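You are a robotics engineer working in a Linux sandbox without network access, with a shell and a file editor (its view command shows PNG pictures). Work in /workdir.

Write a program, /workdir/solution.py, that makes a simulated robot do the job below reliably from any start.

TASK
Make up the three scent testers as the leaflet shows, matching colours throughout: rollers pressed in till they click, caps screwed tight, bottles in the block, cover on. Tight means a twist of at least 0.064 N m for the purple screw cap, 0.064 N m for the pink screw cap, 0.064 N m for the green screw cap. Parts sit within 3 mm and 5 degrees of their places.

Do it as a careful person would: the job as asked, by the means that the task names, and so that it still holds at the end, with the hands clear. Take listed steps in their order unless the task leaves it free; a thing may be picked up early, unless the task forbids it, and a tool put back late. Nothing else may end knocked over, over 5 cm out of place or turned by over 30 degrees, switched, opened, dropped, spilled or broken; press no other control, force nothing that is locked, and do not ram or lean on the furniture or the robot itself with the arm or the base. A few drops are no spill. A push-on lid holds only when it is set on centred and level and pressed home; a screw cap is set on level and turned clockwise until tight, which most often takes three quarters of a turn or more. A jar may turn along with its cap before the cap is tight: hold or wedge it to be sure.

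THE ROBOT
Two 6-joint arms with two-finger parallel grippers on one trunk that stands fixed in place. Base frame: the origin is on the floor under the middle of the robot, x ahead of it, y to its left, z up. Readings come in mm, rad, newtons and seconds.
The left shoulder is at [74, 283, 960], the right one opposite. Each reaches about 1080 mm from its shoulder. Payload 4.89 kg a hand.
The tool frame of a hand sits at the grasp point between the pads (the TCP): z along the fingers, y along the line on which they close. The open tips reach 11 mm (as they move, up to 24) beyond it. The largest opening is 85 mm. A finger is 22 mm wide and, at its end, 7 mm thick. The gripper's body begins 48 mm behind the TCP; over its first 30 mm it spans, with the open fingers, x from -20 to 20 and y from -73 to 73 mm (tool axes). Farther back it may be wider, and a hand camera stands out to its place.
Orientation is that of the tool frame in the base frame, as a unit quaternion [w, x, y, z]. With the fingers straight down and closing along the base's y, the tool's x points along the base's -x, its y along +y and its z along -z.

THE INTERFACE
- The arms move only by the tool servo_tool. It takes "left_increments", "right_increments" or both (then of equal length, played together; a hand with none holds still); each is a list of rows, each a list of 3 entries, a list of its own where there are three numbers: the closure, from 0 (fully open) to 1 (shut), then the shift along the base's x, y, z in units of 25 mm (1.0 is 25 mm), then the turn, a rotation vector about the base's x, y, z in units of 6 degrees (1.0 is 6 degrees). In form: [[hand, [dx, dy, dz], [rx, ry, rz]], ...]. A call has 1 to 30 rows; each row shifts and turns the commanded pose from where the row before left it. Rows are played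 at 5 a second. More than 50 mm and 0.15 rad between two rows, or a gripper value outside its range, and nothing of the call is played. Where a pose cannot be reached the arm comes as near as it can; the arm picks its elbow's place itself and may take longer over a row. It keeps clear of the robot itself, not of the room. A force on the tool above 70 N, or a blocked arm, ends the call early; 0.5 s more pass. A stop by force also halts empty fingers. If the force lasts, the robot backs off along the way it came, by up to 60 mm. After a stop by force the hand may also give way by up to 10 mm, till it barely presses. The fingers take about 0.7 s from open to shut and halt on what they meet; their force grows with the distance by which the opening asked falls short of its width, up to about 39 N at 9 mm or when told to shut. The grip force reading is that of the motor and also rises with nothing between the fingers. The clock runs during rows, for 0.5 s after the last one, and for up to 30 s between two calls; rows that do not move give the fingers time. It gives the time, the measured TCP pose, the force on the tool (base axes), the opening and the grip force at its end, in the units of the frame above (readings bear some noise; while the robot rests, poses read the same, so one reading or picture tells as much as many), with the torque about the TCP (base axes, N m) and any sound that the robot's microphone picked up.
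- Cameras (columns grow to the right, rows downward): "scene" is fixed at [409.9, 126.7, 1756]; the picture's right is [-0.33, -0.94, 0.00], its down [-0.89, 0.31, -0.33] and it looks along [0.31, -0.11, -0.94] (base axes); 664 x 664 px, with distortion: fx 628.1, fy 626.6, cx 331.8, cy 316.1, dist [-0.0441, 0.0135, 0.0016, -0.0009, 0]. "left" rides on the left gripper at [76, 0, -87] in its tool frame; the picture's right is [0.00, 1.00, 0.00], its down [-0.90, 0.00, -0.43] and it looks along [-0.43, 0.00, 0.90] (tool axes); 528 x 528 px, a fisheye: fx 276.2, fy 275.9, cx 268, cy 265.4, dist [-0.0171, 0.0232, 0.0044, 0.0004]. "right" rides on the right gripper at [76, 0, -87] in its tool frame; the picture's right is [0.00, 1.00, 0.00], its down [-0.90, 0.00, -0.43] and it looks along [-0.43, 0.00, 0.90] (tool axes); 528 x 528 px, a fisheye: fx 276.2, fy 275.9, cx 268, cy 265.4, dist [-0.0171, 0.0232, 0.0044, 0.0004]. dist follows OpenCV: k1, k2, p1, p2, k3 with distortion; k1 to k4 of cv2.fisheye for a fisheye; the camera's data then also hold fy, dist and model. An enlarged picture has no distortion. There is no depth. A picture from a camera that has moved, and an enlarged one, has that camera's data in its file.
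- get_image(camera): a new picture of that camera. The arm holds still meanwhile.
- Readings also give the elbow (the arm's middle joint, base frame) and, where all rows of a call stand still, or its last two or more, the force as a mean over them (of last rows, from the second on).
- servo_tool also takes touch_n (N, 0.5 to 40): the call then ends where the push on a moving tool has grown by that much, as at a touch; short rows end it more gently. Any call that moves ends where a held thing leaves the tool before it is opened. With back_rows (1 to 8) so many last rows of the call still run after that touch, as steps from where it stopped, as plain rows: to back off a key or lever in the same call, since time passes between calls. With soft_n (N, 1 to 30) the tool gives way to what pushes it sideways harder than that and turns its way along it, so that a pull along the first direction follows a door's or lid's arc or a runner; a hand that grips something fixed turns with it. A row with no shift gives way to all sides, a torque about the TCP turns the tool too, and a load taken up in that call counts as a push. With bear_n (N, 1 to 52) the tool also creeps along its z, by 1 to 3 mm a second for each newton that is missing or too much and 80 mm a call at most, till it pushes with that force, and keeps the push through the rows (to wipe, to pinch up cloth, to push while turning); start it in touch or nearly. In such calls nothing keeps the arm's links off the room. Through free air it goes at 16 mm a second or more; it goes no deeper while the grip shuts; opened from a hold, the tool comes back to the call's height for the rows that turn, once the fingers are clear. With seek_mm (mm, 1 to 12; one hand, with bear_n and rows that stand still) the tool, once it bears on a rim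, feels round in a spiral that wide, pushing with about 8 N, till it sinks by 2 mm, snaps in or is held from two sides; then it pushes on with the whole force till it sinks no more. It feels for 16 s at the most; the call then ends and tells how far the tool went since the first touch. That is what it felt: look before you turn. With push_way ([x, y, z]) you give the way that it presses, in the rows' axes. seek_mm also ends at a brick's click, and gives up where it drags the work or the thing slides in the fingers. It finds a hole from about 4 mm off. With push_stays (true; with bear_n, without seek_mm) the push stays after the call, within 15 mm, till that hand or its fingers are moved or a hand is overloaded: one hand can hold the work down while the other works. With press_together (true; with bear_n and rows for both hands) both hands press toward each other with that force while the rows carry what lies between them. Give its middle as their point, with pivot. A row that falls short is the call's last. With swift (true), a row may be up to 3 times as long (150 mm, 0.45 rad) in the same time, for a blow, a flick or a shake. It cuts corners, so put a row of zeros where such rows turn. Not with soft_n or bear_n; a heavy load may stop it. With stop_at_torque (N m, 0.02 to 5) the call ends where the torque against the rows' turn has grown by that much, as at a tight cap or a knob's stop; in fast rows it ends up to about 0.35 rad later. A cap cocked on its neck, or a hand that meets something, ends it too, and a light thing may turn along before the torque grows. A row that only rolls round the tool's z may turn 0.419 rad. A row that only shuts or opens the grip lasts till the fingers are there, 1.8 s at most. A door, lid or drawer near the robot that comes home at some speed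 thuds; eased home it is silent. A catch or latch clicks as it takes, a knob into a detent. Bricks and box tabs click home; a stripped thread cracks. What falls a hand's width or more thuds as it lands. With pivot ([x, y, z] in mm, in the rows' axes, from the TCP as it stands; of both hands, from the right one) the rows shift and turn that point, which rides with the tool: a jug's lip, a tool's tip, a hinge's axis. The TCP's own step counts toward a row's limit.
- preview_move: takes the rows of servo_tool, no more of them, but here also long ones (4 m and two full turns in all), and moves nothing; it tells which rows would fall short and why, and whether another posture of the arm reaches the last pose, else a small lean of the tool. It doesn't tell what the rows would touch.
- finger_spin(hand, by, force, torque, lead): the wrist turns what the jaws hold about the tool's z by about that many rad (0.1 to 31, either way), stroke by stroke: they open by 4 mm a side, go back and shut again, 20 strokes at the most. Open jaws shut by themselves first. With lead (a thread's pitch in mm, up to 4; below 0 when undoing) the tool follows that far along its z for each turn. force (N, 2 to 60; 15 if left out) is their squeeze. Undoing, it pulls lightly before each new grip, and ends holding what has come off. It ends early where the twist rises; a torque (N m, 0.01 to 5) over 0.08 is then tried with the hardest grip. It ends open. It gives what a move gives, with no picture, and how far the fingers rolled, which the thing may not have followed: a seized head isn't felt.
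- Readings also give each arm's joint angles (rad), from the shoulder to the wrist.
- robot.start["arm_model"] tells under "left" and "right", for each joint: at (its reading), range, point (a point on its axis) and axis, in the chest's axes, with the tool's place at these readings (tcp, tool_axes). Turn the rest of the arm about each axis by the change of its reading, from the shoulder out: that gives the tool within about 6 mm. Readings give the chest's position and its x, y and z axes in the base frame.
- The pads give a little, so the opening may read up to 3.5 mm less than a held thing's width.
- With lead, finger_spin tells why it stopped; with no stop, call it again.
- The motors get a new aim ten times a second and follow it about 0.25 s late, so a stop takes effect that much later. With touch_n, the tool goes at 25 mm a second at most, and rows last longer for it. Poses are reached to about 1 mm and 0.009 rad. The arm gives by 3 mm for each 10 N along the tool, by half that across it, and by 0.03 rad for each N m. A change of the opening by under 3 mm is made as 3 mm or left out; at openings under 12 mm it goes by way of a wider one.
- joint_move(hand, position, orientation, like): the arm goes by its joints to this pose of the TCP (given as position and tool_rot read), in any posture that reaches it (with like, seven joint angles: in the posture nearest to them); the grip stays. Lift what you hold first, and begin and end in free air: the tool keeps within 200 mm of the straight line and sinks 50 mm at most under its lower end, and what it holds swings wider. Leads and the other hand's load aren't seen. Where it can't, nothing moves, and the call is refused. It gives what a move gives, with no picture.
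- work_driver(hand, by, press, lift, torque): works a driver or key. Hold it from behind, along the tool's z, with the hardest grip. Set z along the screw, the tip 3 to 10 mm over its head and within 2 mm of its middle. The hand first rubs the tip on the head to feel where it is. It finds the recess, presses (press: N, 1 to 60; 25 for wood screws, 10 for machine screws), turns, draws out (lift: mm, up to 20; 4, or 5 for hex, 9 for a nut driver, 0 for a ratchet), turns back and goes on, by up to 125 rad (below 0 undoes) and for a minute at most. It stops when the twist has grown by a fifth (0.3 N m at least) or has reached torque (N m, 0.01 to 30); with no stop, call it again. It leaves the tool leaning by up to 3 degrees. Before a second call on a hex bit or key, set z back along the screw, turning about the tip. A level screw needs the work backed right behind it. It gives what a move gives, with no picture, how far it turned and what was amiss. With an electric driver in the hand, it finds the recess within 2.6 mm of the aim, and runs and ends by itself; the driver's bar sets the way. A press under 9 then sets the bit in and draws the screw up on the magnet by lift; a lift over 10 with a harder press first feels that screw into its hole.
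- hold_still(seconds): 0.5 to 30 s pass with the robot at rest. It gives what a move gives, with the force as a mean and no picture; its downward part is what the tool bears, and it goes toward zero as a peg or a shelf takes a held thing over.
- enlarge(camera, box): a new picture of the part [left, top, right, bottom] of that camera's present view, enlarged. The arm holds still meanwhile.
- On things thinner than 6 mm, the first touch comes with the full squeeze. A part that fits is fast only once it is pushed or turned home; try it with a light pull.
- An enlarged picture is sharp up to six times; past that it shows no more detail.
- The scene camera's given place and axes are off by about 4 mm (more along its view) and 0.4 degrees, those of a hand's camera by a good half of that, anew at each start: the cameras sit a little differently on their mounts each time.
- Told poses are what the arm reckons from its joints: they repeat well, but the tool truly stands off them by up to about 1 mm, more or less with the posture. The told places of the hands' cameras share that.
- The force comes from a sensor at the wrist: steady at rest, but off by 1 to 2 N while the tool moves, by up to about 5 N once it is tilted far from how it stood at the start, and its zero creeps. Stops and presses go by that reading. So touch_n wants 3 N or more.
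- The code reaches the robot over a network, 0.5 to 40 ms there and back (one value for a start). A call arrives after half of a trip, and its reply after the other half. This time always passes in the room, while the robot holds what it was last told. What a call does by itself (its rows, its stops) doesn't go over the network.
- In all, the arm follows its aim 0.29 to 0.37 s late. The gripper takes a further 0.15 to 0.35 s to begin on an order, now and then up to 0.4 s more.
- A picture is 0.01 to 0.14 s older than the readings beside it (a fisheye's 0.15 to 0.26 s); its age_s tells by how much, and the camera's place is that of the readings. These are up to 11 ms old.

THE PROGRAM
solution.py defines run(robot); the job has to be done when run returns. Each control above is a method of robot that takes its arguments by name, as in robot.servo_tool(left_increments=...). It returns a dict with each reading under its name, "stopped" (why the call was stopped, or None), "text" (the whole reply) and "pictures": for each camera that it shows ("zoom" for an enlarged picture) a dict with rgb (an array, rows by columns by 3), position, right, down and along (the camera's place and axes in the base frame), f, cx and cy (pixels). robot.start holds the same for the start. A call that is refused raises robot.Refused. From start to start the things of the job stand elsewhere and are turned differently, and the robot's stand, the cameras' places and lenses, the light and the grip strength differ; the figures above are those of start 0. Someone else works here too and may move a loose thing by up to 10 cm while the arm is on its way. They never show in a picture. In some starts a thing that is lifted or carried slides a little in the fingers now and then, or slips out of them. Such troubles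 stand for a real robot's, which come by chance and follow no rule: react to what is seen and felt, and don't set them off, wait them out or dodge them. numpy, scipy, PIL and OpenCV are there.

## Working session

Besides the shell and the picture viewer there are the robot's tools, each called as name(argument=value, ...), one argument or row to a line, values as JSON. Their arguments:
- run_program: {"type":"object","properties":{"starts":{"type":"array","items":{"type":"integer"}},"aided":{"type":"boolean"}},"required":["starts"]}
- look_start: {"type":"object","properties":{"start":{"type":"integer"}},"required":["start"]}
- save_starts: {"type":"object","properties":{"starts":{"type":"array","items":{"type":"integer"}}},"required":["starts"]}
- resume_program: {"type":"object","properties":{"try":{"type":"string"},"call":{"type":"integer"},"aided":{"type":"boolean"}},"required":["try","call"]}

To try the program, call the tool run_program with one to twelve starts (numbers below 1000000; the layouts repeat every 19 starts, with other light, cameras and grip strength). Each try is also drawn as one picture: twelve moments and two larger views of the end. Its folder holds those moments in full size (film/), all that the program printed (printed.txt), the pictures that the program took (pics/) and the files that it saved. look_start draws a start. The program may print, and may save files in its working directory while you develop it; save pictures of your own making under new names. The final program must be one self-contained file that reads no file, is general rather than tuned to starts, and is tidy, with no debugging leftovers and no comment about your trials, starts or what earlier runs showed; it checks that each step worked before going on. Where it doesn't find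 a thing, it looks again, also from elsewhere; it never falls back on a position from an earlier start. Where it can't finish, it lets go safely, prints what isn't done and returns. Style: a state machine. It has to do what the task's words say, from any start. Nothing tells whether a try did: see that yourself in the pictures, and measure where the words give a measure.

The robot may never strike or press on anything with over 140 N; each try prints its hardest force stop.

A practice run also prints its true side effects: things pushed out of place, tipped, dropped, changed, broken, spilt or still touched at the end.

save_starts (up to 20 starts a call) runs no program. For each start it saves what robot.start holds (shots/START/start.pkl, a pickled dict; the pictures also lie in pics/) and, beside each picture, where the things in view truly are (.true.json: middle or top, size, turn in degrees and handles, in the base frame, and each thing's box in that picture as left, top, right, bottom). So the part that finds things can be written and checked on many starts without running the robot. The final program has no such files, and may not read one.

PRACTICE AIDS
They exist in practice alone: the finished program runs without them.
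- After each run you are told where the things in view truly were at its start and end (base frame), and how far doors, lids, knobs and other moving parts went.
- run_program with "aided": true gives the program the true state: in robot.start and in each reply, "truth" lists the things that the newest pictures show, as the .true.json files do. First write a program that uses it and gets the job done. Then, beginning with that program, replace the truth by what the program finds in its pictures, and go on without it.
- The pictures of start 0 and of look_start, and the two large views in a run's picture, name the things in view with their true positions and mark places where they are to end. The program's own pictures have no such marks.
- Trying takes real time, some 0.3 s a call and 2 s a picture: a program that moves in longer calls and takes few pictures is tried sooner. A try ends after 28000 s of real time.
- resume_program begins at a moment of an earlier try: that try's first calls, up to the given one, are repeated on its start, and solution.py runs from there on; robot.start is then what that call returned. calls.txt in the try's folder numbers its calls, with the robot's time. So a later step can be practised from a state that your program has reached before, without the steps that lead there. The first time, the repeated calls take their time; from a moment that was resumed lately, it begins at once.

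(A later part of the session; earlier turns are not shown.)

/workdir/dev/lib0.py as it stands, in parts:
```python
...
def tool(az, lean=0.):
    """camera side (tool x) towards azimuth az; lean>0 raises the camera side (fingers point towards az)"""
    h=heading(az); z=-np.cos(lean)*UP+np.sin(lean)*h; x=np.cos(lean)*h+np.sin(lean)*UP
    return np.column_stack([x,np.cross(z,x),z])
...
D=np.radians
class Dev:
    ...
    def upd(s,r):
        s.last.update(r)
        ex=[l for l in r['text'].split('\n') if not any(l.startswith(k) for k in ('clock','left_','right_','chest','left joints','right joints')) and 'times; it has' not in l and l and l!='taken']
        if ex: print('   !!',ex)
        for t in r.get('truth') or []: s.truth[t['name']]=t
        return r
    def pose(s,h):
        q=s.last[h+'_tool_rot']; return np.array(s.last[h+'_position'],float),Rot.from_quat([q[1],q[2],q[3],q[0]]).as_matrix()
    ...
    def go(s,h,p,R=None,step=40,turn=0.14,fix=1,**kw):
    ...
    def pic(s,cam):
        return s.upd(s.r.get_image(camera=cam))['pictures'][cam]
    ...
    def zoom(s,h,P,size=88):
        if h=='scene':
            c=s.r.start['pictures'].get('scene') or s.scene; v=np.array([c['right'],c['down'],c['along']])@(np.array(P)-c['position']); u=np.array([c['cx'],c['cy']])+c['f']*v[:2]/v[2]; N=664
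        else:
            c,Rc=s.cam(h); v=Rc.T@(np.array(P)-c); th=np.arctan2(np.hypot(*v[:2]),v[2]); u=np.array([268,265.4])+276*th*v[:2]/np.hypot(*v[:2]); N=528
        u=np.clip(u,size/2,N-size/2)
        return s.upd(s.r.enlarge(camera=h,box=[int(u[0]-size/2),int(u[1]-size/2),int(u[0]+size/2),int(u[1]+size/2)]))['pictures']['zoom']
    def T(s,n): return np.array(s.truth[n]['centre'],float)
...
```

```bash
df -h /workdir | tail -1; cd /workdir/dev && cat > e12.py <<'EOF'
import cv2
def run(robot):
    d=Dev(robot); data=[]
    def keep(tag,h,p):
        q=dict(p); q['png']=cv2.imencode('.png',q.pop('rgb'))[1]; q.update(tag=tag,hand=h,pose=d.pose(h),width=d.last[h+'_grip_width']); data.append(q)
    def box(h,b): return d.upd(robot.enlarge(camera=h,box=b))['pictures']['zoom']
    def park(h):
        s=1 if h=='left' else -1; d.go(h,[480,450*s,1050],tool(np.pi),fix=0)
    park('right')
    for h,s in (('left',1),('right',-1)):
        p=d.pose(h)[0]; d.go(h,[p[0],p[1],max(p[2],1030)],fix=0)
        for y in (390,130):
            d.go(h,[825,y*s,1020],tool(np.pi),fix=0); keep('survey',h,d.pic(h)); keep('surveyzoom',h,box(h,[118,20,418,320]))
        K=d.T('tester block'); b=np.array([60,420*s]); v=K[:2]-b; Q=b+v*min(1,845/np.linalg.norm(v))-[15,0]; az=np.arctan2(v[1],v[0])+s*.16+np.pi
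        for z,angs in ((960,(0,-110)),(880,(-110,0,110))):
            for a in angs:
                d.go(h,[Q[0],Q[1],z],tool(az+D(a)),fix=0); keep('block',h,d.zoom(h,K+[0,0,15],230 if z<900 else 170))
        x0=min(v['centre'][0] for n,v in d.truth.items() if 'ro' in n or 'test' in n)
        d.go(h,[x0-20,400*s,950],tool(np.pi),fix=0)
        keep('finger',h,box(h,[110,280,230,400])); keep('finger',h,box(h,[310,280,430,400])); keep('fingers',h,d.pic(h))
        park(h)
    pickle.dump(dict(data=data,truth=d.truth),open('data.pkl','wb'))
EOF
cat lib0.py e12.py > ../solution.py
```

```text
/dev/vda        252G  1.6G   80G   2% /
```

run_program(
  starts=[0,1,2,3,4,5,6,7,8,9],
  aided=true,
)

```text
start 0: the program ran to its end; ended at 49 s after 45 calls; force stops 0; side effects: none; picture: runs/014_start0/film.png
truly, at the start (base frame, mm): tester block middle [768.0, 46.0, 765.0], turned 59.0 degrees; purple tester bottle middle [671.0, 389.0, 779.0], turned -87.0 degrees; pink tester bottle middle [785.0, 154.0, 779.0], turned -106.0 degrees; green tester bottle middle [658.0, 206.0, 779.0], turned -92.0 degrees; clear cover middle [801.0, 406.0, 789.0], turned 117.0 degrees; purple roller middle [729.0, -212.0, 757.0], turned -8.0 degrees; purple screw cap middle [666.0, -214.0, 761.0], turned 5.0 degrees; pink roller middle [658.0, -169.0, 757.0], turned 93.0 degrees; pink screw cap middle [718.0, -128.0, 761.0], turned 33.0 degrees; green roller middle [693.0, -73.0, 757.0], turned -172.0 degrees; green screw cap middle [717.0, 219.0, 761.0], turned 112.0 degrees; roller rack middle [800.0, -140.0, 756.0], turned -90.0 degrees
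truly, at the end (base frame, mm): tester block middle [768.0, 46.0, 765.0], turned 59.0 degrees; purple tester bottle middle [671.0, 389.0, 779.0], turned -87.0 degrees; pink tester bottle middle [785.0, 154.0, 779.0], turned -106.0 degrees; green tester bottle middle [658.0, 206.0, 779.0], turned -92.0 degrees; clear cover middle [801.0, 406.0, 789.0], turned 117.0 degrees; purple roller middle [729.0, -212.0, 757.0], turned -8.0 degrees; purple screw cap middle [666.0, -214.0, 761.0], turned 5.0 degrees; pink roller middle [658.0, -169.0, 757.0], turned 93.0 degrees; pink screw cap middle [718.0, -128.0, 761.0], turned 33.0 degrees; green roller middle [693.0, -73.0, 757.0], turned -172.0 degrees; green screw cap middle [717.0, 219.0, 761.0], turned 112.0 degrees
truly, parts that move: spray button slides from 0 (shut) to 4 (open) mm: -0 at the start, -0 to -0 on the way, -0 at the end

start 1: the program ran to its end; ended at 51 s after 45 calls; force stops 0; side effects: none; picture: runs/014_start1/film.png
truly, at the start (base frame, mm): tester block middle [824.0, 46.0, 765.0], turned -169.0 degrees; purple tester bottle middle [760.0, 145.0, 779.0], turned -144.0 degrees; pink tester bottle middle [862.0, 382.0, 779.0], turned 124.0 degrees; green tester bottle middle [762.0, -135.0, 779.0], turned -83.0 degrees; clear cover middle [789.0, 268.0, 789.0], turned -109.0 degrees; purple roller middle [803.0, -124.0, 757.0], turned -172.0 degrees; purple screw cap middle [794.0, -344.0, 761.0], turned -146.0 degrees; pink roller middle [878.0, -362.0, 757.0], turned -9.0 degrees; pink screw cap middle [813.0, -287.0, 761.0], turned -70.0 degrees; green roller middle [848.0, -98.0, 757.0], turned 167.0 degrees; green screw cap middle [881.0, -45.0,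 761.0], turned 37.0 degrees; roller rack middle [900.0, -190.0, 756.0], turned -90.0 degrees
truly, at the end (base frame, mm): tester block middle [824.0, 46.0, 765.0], turned -169.0 degrees; purple tester bottle middle [760.0, 145.0, 779.0], turned -144.0 degrees; pink tester bottle middle [862.0, 382.0, 779.0], turned 124.0 degrees; green tester bottle middle [762.0, -135.0, 779.0], turned -83.0 degrees; clear cover middle [789.0, 268.0, 789.0], turned -109.0 degrees; purple roller middle [803.0, -124.0, 757.0], turned -172.0 degrees; purple screw cap middle [794.0, -344.0, 761.0], turned -146.0 degrees; pink roller middle [878.0, -362.0, 757.0], turned -9.0 degrees; pink screw cap middle [813.0, -287.0, 761.0], turned -70.0 degrees; green roller middle [848.0, -98.0, 757.0], turned 167.0 degrees; green screw cap middle [881.0, -45.0, 761.0], turned 37.0 degrees

start 2: the program ran to its end; ended at 53 s after 45 calls; force stops 0; side effects: none; picture: runs/014_start2/film.png
truly, at the start (base frame, mm): tester block middle [705.0, -81.0, 765.0], turned -74.0 degrees; purple tester bottle middle [855.0, -53.0, 779.0], turned 41.0 degrees; pink tester bottle middle [844.0, -167.0, 779.0], turned 92.0 degrees; green tester bottle middle [767.0, 156.0, 779.0], turned 41.0 degrees; clear cover middle [835.0, 223.0, 789.0], turned -94.0 degrees; purple roller middle [697.0, -345.0, 757.0], turned -171.0 degrees; purple screw cap middle [738.0, -277.0, 761.0], turned -156.0 degrees; pink roller middle [805.0, -5.0, 757.0], turned -6.0 degrees; pink screw cap middle [743.0, -392.0, 761.0], turned 111.0 degrees; green roller middle [799.0, -187.0, 757.0], turned -9.0 degrees; green screw cap middle [855.0, -404.0, 761.0], turned -95.0 degrees;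 roller rack middle [850.0, -290.0, 756.0], turned -90.0 degrees
truly, at the end (base frame, mm): tester block middle [705.0, -81.0, 765.0], turned -74.0 degrees; purple tester bottle middle [855.0, -53.0, 779.0], turned 41.0 degrees; pink tester bottle middle [844.0, -167.0, 779.0], turned 92.0 degrees; green tester bottle middle [767.0, 156.0, 779.0], turned 41.0 degrees; clear cover middle [835.0, 223.0, 789.0], turned -94.0 degrees; purple roller middle [697.0, -345.0, 757.0], turned -171.0 degrees; purple screw cap middle [738.0, -277.0, 761.0], turned -156.0 degrees; pink roller middle [805.0, -5.0, 757.0], turned -6.0 degrees; pink screw cap middle [743.0, -392.0, 761.0], turned 111.0 degrees; green roller middle [799.0, -187.0, 757.0], turned -9.0 degrees; green screw cap middle [855.0, -404.0, 761.0], turned -95.0 degrees

start 3: the program ran to its end; ended at 52 s after 45 calls; force stops 0; side effects: none; picture: runs/014_start3/film.png
truly, at the start (base frame, mm): tester block middle [753.0, 74.0, 765.0], turned -99.0 degrees; purple tester bottle middle [781.0, 182.0, 779.0], turned -116.0 degrees; pink tester bottle middle [837.0, 134.0, 779.0], turned -169.0 degrees; green tester bottle middle [699.0, 286.0, 779.0], turned 94.0 degrees; clear cover middle [831.0, 373.0, 789.0], turned 94.0 degrees; purple roller middle [842.0, -22.0, 757.0], turned 169.0 degrees; purple screw cap middle [777.0, -182.0, 761.0], turned 161.0 degrees; pink roller middle [851.0, -249.0, 757.0], turned -153.0 degrees; pink screw cap middle [786.0, -86.0, 761.0], turned 102.0 degrees; green roller middle [703.0, -183.0, 757.0], turned 16.0 degrees; green screw cap middle [768.0, 255.0, 761.0], turned -87.0 degrees; roller rack middle [850.0, -140.0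, 756.0], turned -90.0 degrees
truly, at the end (base frame, mm): tester block middle [753.0, 74.0, 765.0], turned -99.0 degrees; purple tester bottle middle [781.0, 182.0, 779.0], turned -116.0 degrees; pink tester bottle middle [837.0, 134.0, 779.0], turned -169.0 degrees; green tester bottle middle [699.0, 286.0, 779.0], turned 94.0 degrees; clear cover middle [831.0, 373.0, 789.0], turned 94.0 degrees; purple roller middle [842.0, -22.0, 757.0], turned 169.0 degrees; purple screw cap middle [777.0, -182.0, 761.0], turned 161.0 degrees; pink roller middle [851.0, -249.0, 757.0], turned -153.0 degrees; pink screw cap middle [786.0, -86.0, 761.0], turned 102.0 degrees; green roller middle [703.0, -183.0, 757.0], turned 16.0 degrees; green screw cap middle [768.0, 255.0, 761.0], turned -87.0 degrees
truly, parts that move: spray button slides from 0 (shut) to 4 (open) mm: -0 at the start, -0 to -0 on the way, -0 at the end

start 4: the program ran to its end; ended at 51 s after 45 calls; force stops 0; side effects: none; picture: runs/014_start4/film.png
truly, at the start (base frame, mm): tester block middle [879.0, -42.0, 765.0], turned -101.0 degrees; purple tester bottle middle [713.0, -170.0, 779.0], turned -52.0 degrees; pink tester bottle middle [854.0, 280.0, 779.0], turned -35.0 degrees; green tester bottle middle [809.0, 226.0, 779.0], turned 177.0 degrees; clear cover middle [926.0, 290.0, 789.0], turned -89.0 degrees; purple roller middle [818.0, 78.0, 757.0], turned -160.0 degrees; purple screw cap middle [771.0, -316.0, 761.0], turned -135.0 degrees; pink roller middle [850.0, -278.0, 757.0], turned 79.0 degrees; pink screw cap middle [804.0, -159.0, 761.0], turned -28.0 degrees; green roller middle [884.0, -146.0, 757.0], turned 119.0 degrees; green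 screw cap middle [797.0, -63.0, 761.0], turned 111.0 degrees; roller rack middle [900.0, -240.0, 756.0], turned -90.0 degrees
truly, at the end (base frame, mm): tester block middle [879.0, -42.0, 765.0], turned -101.0 degrees; purple tester bottle middle [713.0, -170.0, 779.0], turned -52.0 degrees; pink tester bottle middle [854.0, 280.0, 779.0], turned -35.0 degrees; green tester bottle middle [809.0, 226.0, 779.0], turned 177.0 degrees; clear cover middle [926.0, 290.0, 789.0], turned -89.0 degrees; purple roller middle [818.0, 78.0, 757.0], turned -160.0 degrees; purple screw cap middle [771.0, -316.0, 761.0], turned -135.0 degrees; pink roller middle [850.0, -278.0, 757.0], turned 79.0 degrees; pink screw cap middle [804.0, -159.0, 761.0], turned -28.0 degrees; green roller middle [884.0, -146.0, 757.0], turned 119.0 degrees; green screw cap middle [797.0, -63.0, 761.0], turned 111.0 degrees

start 5: the program ran to its end; ended at 52 s after 45 calls; force stops 0; side effects: none; picture: runs/014_start5/film.png
truly, at the start (base frame, mm): tester block middle [688.0, -32.0, 765.0], turned -123.0 degrees; purple tester bottle middle [697.0, 225.0, 779.0], turned -170.0 degrees; pink tester bottle middle [647.0, 220.0, 779.0], turned 48.0 degrees; green tester bottle middle [789.0, -81.0, 779.0], turned 39.0 degrees; clear cover middle [830.0, 219.0, 789.0], turned -21.0 degrees; purple roller middle [673.0, -297.0, 757.0], turned 73.0 degrees; purple screw cap middle [670.0, -217.0, 761.0], turned -117.0 degrees; pink roller middle [763.0, -367.0, 757.0], turned -145.0 degrees; pink screw cap middle [713.0, -143.0, 761.0], turned -150.0 degrees; green roller middle [638.0, -388.0, 757.0], turned -41.0 degrees; green screw cap middle [826.0,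 -379.0, 761.0], turned 47.0 degrees; roller rack middle [800.0, -240.0, 756.0], turned -90.0 degrees
truly, at the end (base frame, mm): tester block middle [688.0, -32.0, 765.0], turned -123.0 degrees; purple tester bottle middle [697.0, 225.0, 779.0], turned -170.0 degrees; pink tester bottle middle [647.0, 220.0, 779.0], turned 48.0 degrees; green tester bottle middle [789.0, -81.0, 779.0], turned 39.0 degrees; clear cover middle [830.0, 219.0, 789.0], turned -21.0 degrees; purple roller middle [673.0, -297.0, 757.0], turned 73.0 degrees; purple screw cap middle [670.0, -217.0, 761.0], turned -117.0 degrees; pink roller middle [763.0, -367.0, 757.0], turned -145.0 degrees; pink screw cap middle [713.0, -143.0, 761.0], turned -150.0 degrees; green roller middle [638.0, -388.0, 757.0], turned -41.0 degrees; green screw cap middle [826.0, -379.0, 761.0], turned 47.0 degrees
truly, parts that move: spray button slides from 0 (shut) to 4 (open) mm: -0 at the start, -0 to -0 on the way, -0 at the end

start 6: the program ran to its end; ended at 52 s after 45 calls; force stops 0; side effects: none; picture: runs/014_start6/film.png
truly, at the start (base frame, mm): tester block middle [889.0, 61.0, 765.0], turned 93.0 degrees; purple tester bottle middle [803.0, 40.0, 779.0], turned 84.0 degrees; pink tester bottle middle [780.0, 154.0, 779.0], turned -8.0 degrees; green tester bottle middle [748.0, 38.0, 779.0], turned 90.0 degrees; clear cover middle [906.0, 339.0, 789.0], turned -176.0 degrees; purple roller middle [754.0, -36.0, 757.0], turned -82.0 degrees; purple screw cap middle [850.0, -55.0, 761.0], turned -124.0 degrees; pink roller middle [803.0, -18.0, 757.0], turned 176.0 degrees; pink screw cap middle [768.0, -157.0, 761.0], turned 19.0 degrees; green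 roller middle [807.0, 95.0, 757.0], turned -8.0 degrees; green screw cap middle [791.0, -274.0, 761.0], turned 133.0 degrees; roller rack middle [900.0, -190.0, 756.0], turned -90.0 degrees
truly, at the end (base frame, mm): tester block middle [889.0, 61.0, 765.0], turned 93.0 degrees; purple tester bottle middle [803.0, 40.0, 779.0], turned 84.0 degrees; pink tester bottle middle [780.0, 154.0, 779.0], turned -8.0 degrees; green tester bottle middle [748.0, 38.0, 779.0], turned 90.0 degrees; clear cover middle [906.0, 339.0, 789.0], turned -176.0 degrees; purple roller middle [754.0, -36.0, 757.0], turned -82.0 degrees; purple screw cap middle [850.0, -55.0, 761.0], turned -124.0 degrees; pink roller middle [803.0, -18.0, 757.0], turned 176.0 degrees; pink screw cap middle [768.0, -157.0, 761.0], turned 19.0 degrees; green roller middle [807.0, 95.0, 757.0], turned -8.0 degrees; green screw cap middle [791.0, -274.0, 761.0], turned 133.0 degrees

start 7: the program ran to its end; ended at 50 s after 45 calls; force stops 0; side effects: none; picture: runs/014_start7/film.png
truly, at the start (base frame, mm): tester block middle [795.0, -8.0, 765.0], turned -86.0 degrees; purple tester bottle middle [676.0, 299.0, 779.0], turned -71.0 degrees; pink tester bottle middle [712.0, 189.0, 779.0], turned -120.0 degrees; green tester bottle middle [667.0, -80.0, 779.0], turned 56.0 degrees; clear cover middle [768.0, 360.0, 789.0], turned 91.0 degrees; purple roller middle [687.0, -189.0, 757.0], turned -160.0 degrees; purple screw cap middle [680.0, -132.0, 761.0], turned 29.0 degrees; pink roller middle [799.0, 131.0, 757.0], turned 141.0 degrees; pink screw cap middle [677.0, -246.0, 761.0], turned 6.0 degrees; green roller middle [733.0, -201.0, 757.0], turned -77.0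 degrees; green screw cap middle [720.0, 112.0, 761.0], turned -17.0 degrees; roller rack middle [800.0, -190.0, 756.0], turned -90.0 degrees; paper straw middle [1010.0, 428.0, 756.0], turned 176.0 degrees; record card middle [998.0, 264.0, 751.0], turned -88.0 degrees; instruction card middle [1034.0, 413.0, 752.0], turned -90.0 degrees; scent menu middle [1040.0, 420.0, 751.0], turned -91.0 degrees
truly, at the end (base frame, mm): tester block middle [795.0, -8.0, 765.0], turned -86.0 degrees; purple tester bottle middle [676.0, 299.0, 779.0], turned -71.0 degrees; pink tester bottle middle [712.0, 189.0, 779.0], turned -120.0 degrees; green tester bottle middle [667.0, -80.0, 779.0], turned 56.0 degrees; clear cover middle [768.0, 360.0, 789.0], turned 91.0 degrees; purple roller middle [687.0, -189.0, 757.0], turned -160.0 degrees; purple screw cap middle [680.0, -132.0, 761.0], turned 29.0 degrees; pink roller middle [799.0, 131.0, 757.0], turned 141.0 degrees; pink screw cap middle [677.0, -246.0, 761.0], turned 6.0 degrees; green roller middle [733.0, -201.0, 757.0], turned -77.0 degrees; green screw cap middle [720.0, 112.0, 761.0], turned -17.0 degrees

start 8: the program ran to its end; ended at 54 s after 45 calls; force stops 0; side effects: none; picture: runs/014_start8/film.png
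truly, at the start (base frame, mm): tester block middle [842.0, 140.0, 765.0], turned 20.0 degrees; purple tester bottle middle [832.0, -12.0, 779.0], turned -161.0 degrees; pink tester bottle middle [784.0, 283.0, 779.0], turned 134.0 degrees; green tester bottle middle [719.0, 175.0, 779.0], turned 69.0 degrees; clear cover middle [832.0, 469.0, 789.0], turned 13.0 degrees; purple roller middle [740.0, -165.0, 757.0], turned 38.0 degrees; purple screw cap middle [733.0, 43.0, 761.0], turned 66.0 degrees; pink roller middle [851.0, 301.0, 757.0], turned -150.0 degrees; pink screw cap middle [831.0, -129.0, 761.0], turned 35.0 degrees; green roller middle [821.0, -74.0, 757.0], turned 103.0 degrees; green screw cap middle [789.0, 231.0, 761.0], turned 72.0 degrees
truly, at the end (base frame, mm): tester block middle [842.0, 140.0, 765.0], turned 20.0 degrees; purple tester bottle middle [832.0, -12.0, 779.0], turned -161.0 degrees; pink tester bottle middle [784.0, 283.0, 779.0], turned 134.0 degrees; green tester bottle middle [719.0, 175.0, 779.0], turned 69.0 degrees; clear cover middle [832.0, 469.0, 789.0], turned 13.0 degrees; purple roller middle [740.0, -165.0, 757.0], turned 38.0 degrees; purple screw cap middle [733.0, 43.0, 761.0], turned 66.0 degrees; pink roller middle [851.0, 301.0, 757.0], turned -150.0 degrees; pink screw cap middle [831.0, -129.0, 761.0], turned 35.0 degrees; green roller middle [821.0, -74.0, 757.0], turned 103.0 degrees; green screw cap middle [789.0, 231.0, 761.0], turned 72.0 degrees
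truly, parts that move: spray button slides from 0 (shut) to 4 (open) mm: -0 at the start, -0 to -0 on the way, -0 at the end

start 9: the program ran to its end; ended at 53 s after 45 calls; force stops 0; side effects: none; picture: runs/014_start9/film.png
truly, at the start (base frame, mm): tester block middle [825.0, 130.0, 765.0], turned 99.0 degrees; purple tester bottle middle [748.0, -22.0, 779.0], turned -177.0 degrees; pink tester bottle middle [794.0, -2.0, 779.0], turned 65.0 degrees; green tester bottle middle [858.0, -51.0, 779.0], turned -45.0 degrees; clear cover middle [771.0, 272.0, 789.0], turned 20.0 degrees; purple roller middle [747.0, -89.0, 757.0], turned -44.0 degrees; purple screw cap middle [727.0, -299.0, 761.0], turned -111.0 degrees; pink roller middle [705.0, -404.0, 757.0], turned -47.0 degrees; pink screw cap middle [799.0, -68.0, 761.0], turned 27.0 degrees; green roller middle [679.0, -231.0, 757.0], turned -95.0 degrees; green screw cap middle [712.0, 51.0, 761.0], turned 47.0 degrees; roller rack middle [850.0, -240.0, 756.0], turned -90.0 degrees
truly, at the end (base frame, mm): tester block middle [825.0, 130.0, 765.0], turned 99.0 degrees; purple tester bottle middle [748.0, -22.0, 779.0], turned -177.0 degrees; pink tester bottle middle [794.0, -2.0, 779.0], turned 65.0 degrees; green tester bottle middle [858.0, -51.0, 779.0], turned -45.0 degrees; clear cover middle [771.0, 272.0, 789.0], turned 20.0 degrees; purple roller middle [747.0, -89.0, 757.0], turned -44.0 degrees; purple screw cap middle [727.0, -299.0, 761.0], turned -111.0 degrees; pink roller middle [705.0, -404.0, 757.0], turned -47.0 degrees; pink screw cap middle [799.0, -68.0, 761.0], turned 27.0 degrees; green roller middle [679.0, -231.0, 757.0], turned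 -95.0 degrees; green screw cap middle [712.0, 51.0, 761.0], turned 47.0 degrees
```

```bash
cd /workdir; ls; ls dev runs; cat dev/lib0.py; cat dev/e12.py; cat dev/meas.py; cat mont.py
```

```text
dev
mont.py
pics
runs
shots
solution.py
start0
dev:
e1.py
e10.py
e11.py
e12.py
e2.py
e3.py
e4.py
e5.py
e6.py
e7.py
e8.py
e9.py
lib0.py
meas.py

runs:
002_start0
003_start0
004_start0
005_start0
006_start0
007_start0
008_start0
009_start0
010_start0
011_start0
012_start0
013_start0
014_start0
014_start1
014_start2
014_start3
014_start4
014_start5
014_start6
014_start7
014_start8
014_start9
import numpy as np, time, pickle
from scipy.spatial.transform import Rotation as Rot
UP=np.array([0,0,1.]); DOWN0=np.diag([-1.,1,-1])
def unit(v): v=np.asarray(v,float); return v/np.linalg.norm(v)
def rot(v): return Rot.from_rotvec(v).as_matrix()
def rotvec(R): return Rot.from_matrix(R).as_rotvec()
def heading(a): return np.array([np.cos(a),np.sin(a),0.])
def tool(az, lean=0.):
    """camera side (tool x) towards azimuth az; lean>0 raises the camera side (fingers point towards az)"""
    h=heading(az); z=-np.cos(lean)*UP+np.sin(lean)*h; x=np.cos(lean)*h+np.sin(lean)*UP
    return np.column_stack([x,np.cross(z,x),z])
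def swing(z):
    ax=np.cross(-UP,z); s=np.linalg.norm(ax)
    return np.zeros(3) if s<1e-9 else ax/s*np.arctan2(s,-z[2])
def split(R):
    s=swing(R[:,2]); x=rot(-s)@R[:,0]; return s,np.arctan2(x[1],x[0])
def ik(hand,p,R):
    sg=1 if hand=='left' else -1
    b=np.array([60,420*sg,960.]); z=R[:,2]; w=p-242*z-b
    d=np.hypot(w[0],w[1]); az=np.arctan2(w[1],w[0])+sg*np.arcsin(134/d)
    er=heading(az); el=np.cross(UP,er); a=unit(np.cross(z,el)); u=w-100*a
    r,h=u@er,u[2]; c=(r*r+h*h-425**2-392**2)/(2*425*392)
    roll=np.arctan2(np.cross(-a,R[:,0])@z,-a@R[:,0])
    return dict(az=az,elbow=np.arccos(np.clip(c,-1,1)),c=c,roll=roll,w1=b+r*er+h*UP,q6=np.arccos(z@el))
def wrap(a): return (a+np.pi)%(2*np.pi)-np.pi
D=np.radians
class Dev:
    def __init__(s,robot):
        s.r=robot; s.last=dict(robot.start); s.grip={h:0. if s.last[h+'_grip_width']>84 else 1. for h in('left','right')}; s.truth={}; s.upd(robot.start); s.log=[]
    def upd(s,r):
        s.last.update(r)
        ex=[l for l in r['text'].split('\n') if not any(l.startswith(k) for k in ('clock','left_','right_','chest','left joints','right joints')) and 'times; it has' not in l and l and l!='taken']
        if ex: print('   !!',ex)
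        for t in r.get('truth') or []: s.truth[t['name']]=t
        return r
    def pose(s,h):
        q=s.last[h+'_tool_rot']; return np.array(s.last[h+'_position'],float),Rot.from_quat([q[1],q[2],q[3],q[0]]).as_matrix()
    def rows(s,h,rows,**kw):
        for i in range(0,len(rows),30):
            r=s.upd(s.r.servo_tool(**{h+'_increments':rows[i:i+30]},**kw))
            if r['stopped']: break
        return r
    def row(s,h,d=(0,0,0),w=(0,0,0)):
        return [float(s.grip[h]),[float(x)/25 for x in d],[float(x)/D(6) for x in w]]
    def go(s,h,p,R=None,step=40,turn=0.14,fix=1,**kw):
        p0,R0=s.pose(h); p=np.asarray(p,float); R=R0 if R is None else R
        s0,a0=split(R0); s1,a1=split(R); da=wrap(a1-a0)
        want=-(ik(h,p,R)['roll']-ik(h,p0,R0)['roll'])
        da+=2*np.pi*np.round((want-da)/(2*np.pi))
        n=int(np.ceil(max(np.linalg.norm(p-p0)/step,(abs(da)+np.linalg.norm(s1-s0))/turn,1)))
        rows=[];Rp=R0
        for i in range(1,n+1):
            Ri=rot(s0+(s1-s0)*i/n)@tool(a0+da*i/n); rows.append(s.row(h,(p-p0)/n,rotvec(Ri@Rp.T))); Rp=Ri
        r=s.rows(h,rows,**kw)
        if fix and not r['stopped'] and not kw:
            for k in range(fix):
                p1,R1=s.pose(h); e=p-p1; w=rotvec(R@R1.T)
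                if np.linalg.norm(e)<0.15 and np.linalg.norm(w)<0.002: break
                if np.linalg.norm(e)>40 or np.linalg.norm(w)>.14: break
                r=s.rows(h,[s.row(h,e,w),s.row(h)])
        return r
    def rel(s,h,d,**kw): return s.go(h,s.pose(h)[0]+np.array(d,float),**kw)
    def jaw(s,h,w):
        s.grip[h]=float(np.clip(1-w/85,0,1)); r=s.rows(h,[s.row(h)]); print('jaw',w,r[h+'_grip_width'],r[h+'_finger_force']); return r
    def show(s,h,tag=''):
        L=s.last; print(tag,L['clock'],L[h+'_position'],'F',L[h+'_force'],'T',L[h+'_ft_torque'],'w',L[h+'_grip_width'],L[h+'_finger_force'])
    def pic(s,cam):
        return s.upd(s.r.get_image(camera=cam))['pictures'][cam]
    def cam(s,h):
        p,R=s.pose(h); return p+R@[76,0,-87], R@np.array([[0,1,0],[-.903,0,-.4295],[-.4295,0,.903]]).T
    def zoom(s,h,P,size=88):
        if h=='scene':
            c=s.r.start['pictures'].get('scene') or s.scene; v=np.array([c['right'],c['down'],c['along']])@(np.array(P)-c['position']); u=np.array([c['cx'],c['cy']])+c['f']*v[:2]/v[2]; N=664
        else:
            c,Rc=s.cam(h); v=Rc.T@(np.array(P)-c); th=np.arctan2(np.hypot(*v[:2]),v[2]); u=np.array([268,265.4])+276*th*v[:2]/np.hypot(*v[:2]); N=528
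        u=np.clip(u,size/2,N-size/2)
        return s.upd(s.r.enlarge(camera=h,box=[int(u[0]-size/2),int(u[1]-size/2),int(u[0]+size/2),int(u[1]+size/2)]))['pictures']['zoom']
    def T(s,n): return np.array(s.truth[n]['centre'],float)
    def pt(s,*ns):
        for n in ns: t=s.truth[n]; print('   truth',n,t['centre'],t['yaw'],t['tilt'],t['foot_top_z'])
import cv2
def run(robot):
    d=Dev(robot); data=[]
    def keep(tag,h,p):
        q=dict(p); q['png']=cv2.imencode('.png',q.pop('rgb'))[1]; q.update(tag=tag,hand=h,pose=d.pose(h),width=d.last[h+'_grip_width']); data.append(q)
    def box(h,b): return d.upd(robot.enlarge(camera=h,box=b))['pictures']['zoom']
    def park(h):
        s=1 if h=='left' else -1; d.go(h,[480,450*s,1050],tool(np.pi),fix=0)
    park('right')
    for h,s in (('left',1),('right',-1)):
        p=d.pose(h)[0]; d.go(h,[p[0],p[1],max(p[2],1030)],fix=0)
        for y in (390,130):
            d.go(h,[825,y*s,1020],tool(np.pi),fix=0); keep('survey',h,d.pic(h)); keep('surveyzoom',h,box(h,[118,20,418,320]))
        K=d.T('tester block'); b=np.array([60,420*s]); v=K[:2]-b; Q=b+v*min(1,845/np.linalg.norm(v))-[15,0]; az=np.arctan2(v[1],v[0])+s*.16+np.pi
        for z,angs in ((960,(0,-110)),(880,(-110,0,110))):
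            for a in angs:
                d.go(h,[Q[0],Q[1],z],tool(az+D(a)),fix=0); keep('block',h,d.zoom(h,K+[0,0,15],230 if z<900 else 170))
        x0=min(v['centre'][0] for n,v in d.truth.items() if 'ro' in n or 'test' in n)
        d.go(h,[x0-20,400*s,950],tool(np.pi),fix=0)
        keep('finger',h,box(h,[110,280,230,400])); keep('finger',h,box(h,[310,280,430,400])); keep('fingers',h,d.pic(h))
        park(h)
    pickle.dump(dict(data=data,truth=d.truth),open('data.pkl','wb'))
import numpy as np, json, cv2
def load(f):
    c=json.load(open(f+'.json')); c['rgb']=cv2.imread(f+'.png'); return c
def proj(c,P):
    v=(P-np.array(c['position']))@np.array([c['right'],c['down'],c['along']]).T
    return np.stack([c['cx']+c['f']*v[...,0]/v[...,2],c['cy']+c['f']*v[...,1]/v[...,2]],-1)
def ortho(c,o,a,b,ra,rb,k,grid=10,gain=1):
    A,B=np.meshgrid(np.arange(ra[0],ra[1],1/k),np.arange(rb[1],rb[0],-1/k))
    u=proj(c,np.array(o)+A[...,None]*np.array(a)+B[...,None]*np.array(b)).astype('f4')
    im=cv2.remap(c['rgb'],u[...,0],u[...,1],cv2.INTER_CUBIC)
    im=(255*(im/255)**gain).astype('u1')
    for x in np.arange(np.ceil(ra[0]/grid)*grid,ra[1],grid):
        X=int((x-ra[0])*k); im[::3,X]=(0,255,255); cv2.putText(im,'%g'%x,(X+1,10),0,.33,(0,255,0))
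    for y in np.arange(np.ceil(rb[0]/grid)*grid+grid,rb[1],grid):
        Y=int((rb[1]-y)*k); im[Y,::3]=(0,255,255); cv2.putText(im,'%g'%y,(0,Y-1),0,.33,(0,255,0))
    return im
if __name__=='__main__':
    ims=[ortho(load('../runs/012_start0/pics/%d_zoom'%n),[600,-130,930],[-1,0,0],[0,0,1],(-90,r),(-40,330),2.6,20,.55) for n,r in((189,190),(196,100))]
    cv2.imwrite('/tmp/a.png',np.hstack(ims))
    a=ortho(load('../runs/005_start0/pics/097_zoom'),[693,-73,757.5],[-.99,-.139,0],[-.139,.99,0],(-16,16),(-16,16),16,2)
    b=ortho(load('../runs/006_start0/pics/187_zoom'),[717,219,761.5],[-.375,.927,0],[-.927,-.375,0],(-20,20),(-16,16),16,2)
    c=ortho(load('../runs/003_start0/pics/027_zoom'),[768,46,780],[.515,.857,0],[-.857,.515,0],(-79,80),(-35,35),7.245,10)
    W=a.shape[1]+b.shape[1]
    cv2.imwrite('/tmp/b.png',np.vstack([np.hstack([a,b]),cv2.resize(c,(W,c.shape[0]))]))
import sys
from PIL import Image, ImageDraw
out=sys.argv[1]; cols=int(sys.argv[2]); sz=int(sys.argv[3]); fs=sys.argv[4:]
rows=(len(fs)+cols-1)//cols
M=Image.new('RGB',(cols*sz,rows*sz))
for i,f in enumerate(fs):
    im=Image.open(f).convert('RGB')
    k=sz/max(im.size)
    im=im.resize((int(im.size[0]*k),int(im.size[1]*k)),Image.LANCZOS)
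    ImageDraw.Draw(im).text((4,4),'/'.join(f.split('/')[-3:]).replace('/pics',''),fill='yellow')
    M.paste(im,((i%cols)*sz,(i//cols)*sz))
M.save(out)
```

```bash
cd /workdir; ls shots/0 shots/0/pics; cat shots/0/pics/*scene*.true.json | head -150; ls runs/014_start0; cat runs/014_start0/printed.txt | head -40
```

```text
shots/0:
pics
start.pkl

shots/0/pics:
000_left.json
000_left.png
000_left.true.json
000_right.json
000_right.png
000_right.true.json
000_scene.json
000_scene.png
000_scene.true.json
{"time_s": 0.0, "things": [{"name": "tester block", "centre": [768.0, 46.0, 765.0], "size": [144.0, 54.0, 30.0], "yaw": 59.0, "tilt": 0, "foot_top_z": [750.0, 780.0], "box": [262, 286, 351, 334]}, {"name": "purple tester bottle", "centre": [671.0, 389.0, 779.0], "size": [25.0, 25.0, 58.0], "yaw": -87.0, "tilt": 0, "foot_top_z": [750.0, 808.0], "box": [107, 422, 131, 439]}, {"name": "pink tester bottle", "centre": [785.0, 154.0, 779.0], "size": [25.0, 25.0, 58.0], "yaw": -106.0, "tilt": 0, "foot_top_z": [750.0, 808.0], "box": [232, 307, 250, 329]}, {"name": "green tester bottle", "centre": [658.0, 206.0, 779.0], "size": [25.0, 25.0, 58.0], "yaw": -92.0, "tilt": 0, "foot_top_z": [750.0, 808.0], "box": [224, 389, 243, 409]}, {"name": "clear cover", "centre": [801.0, 406.0, 789.0], "size": [144.0, 54.0, 78.0], "yaw": 117.0, "tilt": 0, "foot_top_z": [750.0, 828.0], "box": [52, 306, 139, 381]}, {"name": "purple roller", "centre": [729.0, -212.0, 757.0], "size": [15.0, 15.0, 23.0], "yaw": -8.0, "tilt": 94, "foot_top_z": [749.0, 766.0], "box": [451, 279, 460, 292]}, {"name": "purple screw cap", "centre": [666.0, -214.0, 761.0], "size": [23.0, 23.0, 31.0], "yaw": 5.0, "tilt": 90, "foot_top_z": [750.0, 773.0], "box": [461, 304, 481, 326]}, {"name": "pink roller", "centre": [658.0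, -169.0, 757.0], "size": [15.0, 15.0, 23.0], "yaw": 93.0, "tilt": 94, "foot_top_z": [749.0, 766.0], "box": [441, 324, 456, 334]}, {"name": "pink screw cap", "centre": [718.0, -128.0, 761.0], "size": [23.0, 23.0, 31.0], "yaw": 33.0, "tilt": 90, "foot_top_z": [750.0, 773.0], "box": [401, 293, 423, 314]}, {"name": "green roller", "centre": [693.0, -73.0, 757.0], "size": [15.0, 15.0, 23.0], "yaw": -172.0, "tilt": 94, "foot_top_z": [749.0, 766.0], "box": [382, 320, 393, 335]}, {"name": "green screw cap", "centre": [717.0, 219.0, 761.0], "size": [23.0, 23.0, 31.0], "yaw": 112.0, "tilt": 90, "foot_top_z": [750.0, 773.0], "box": [205, 359, 228, 380]}, {"name": "roller rack", "centre": [800.0, -140.0, 756.0], "size": [125.0, 44.0, 13.0], "yaw": -90.0, "tilt": 0, "foot_top_z": [750.0, 763.0], "box": [364, 239, 440, 285]}]}calls.txt
data.pkl
film
film.png
pics
printed.txt
solution.py
```

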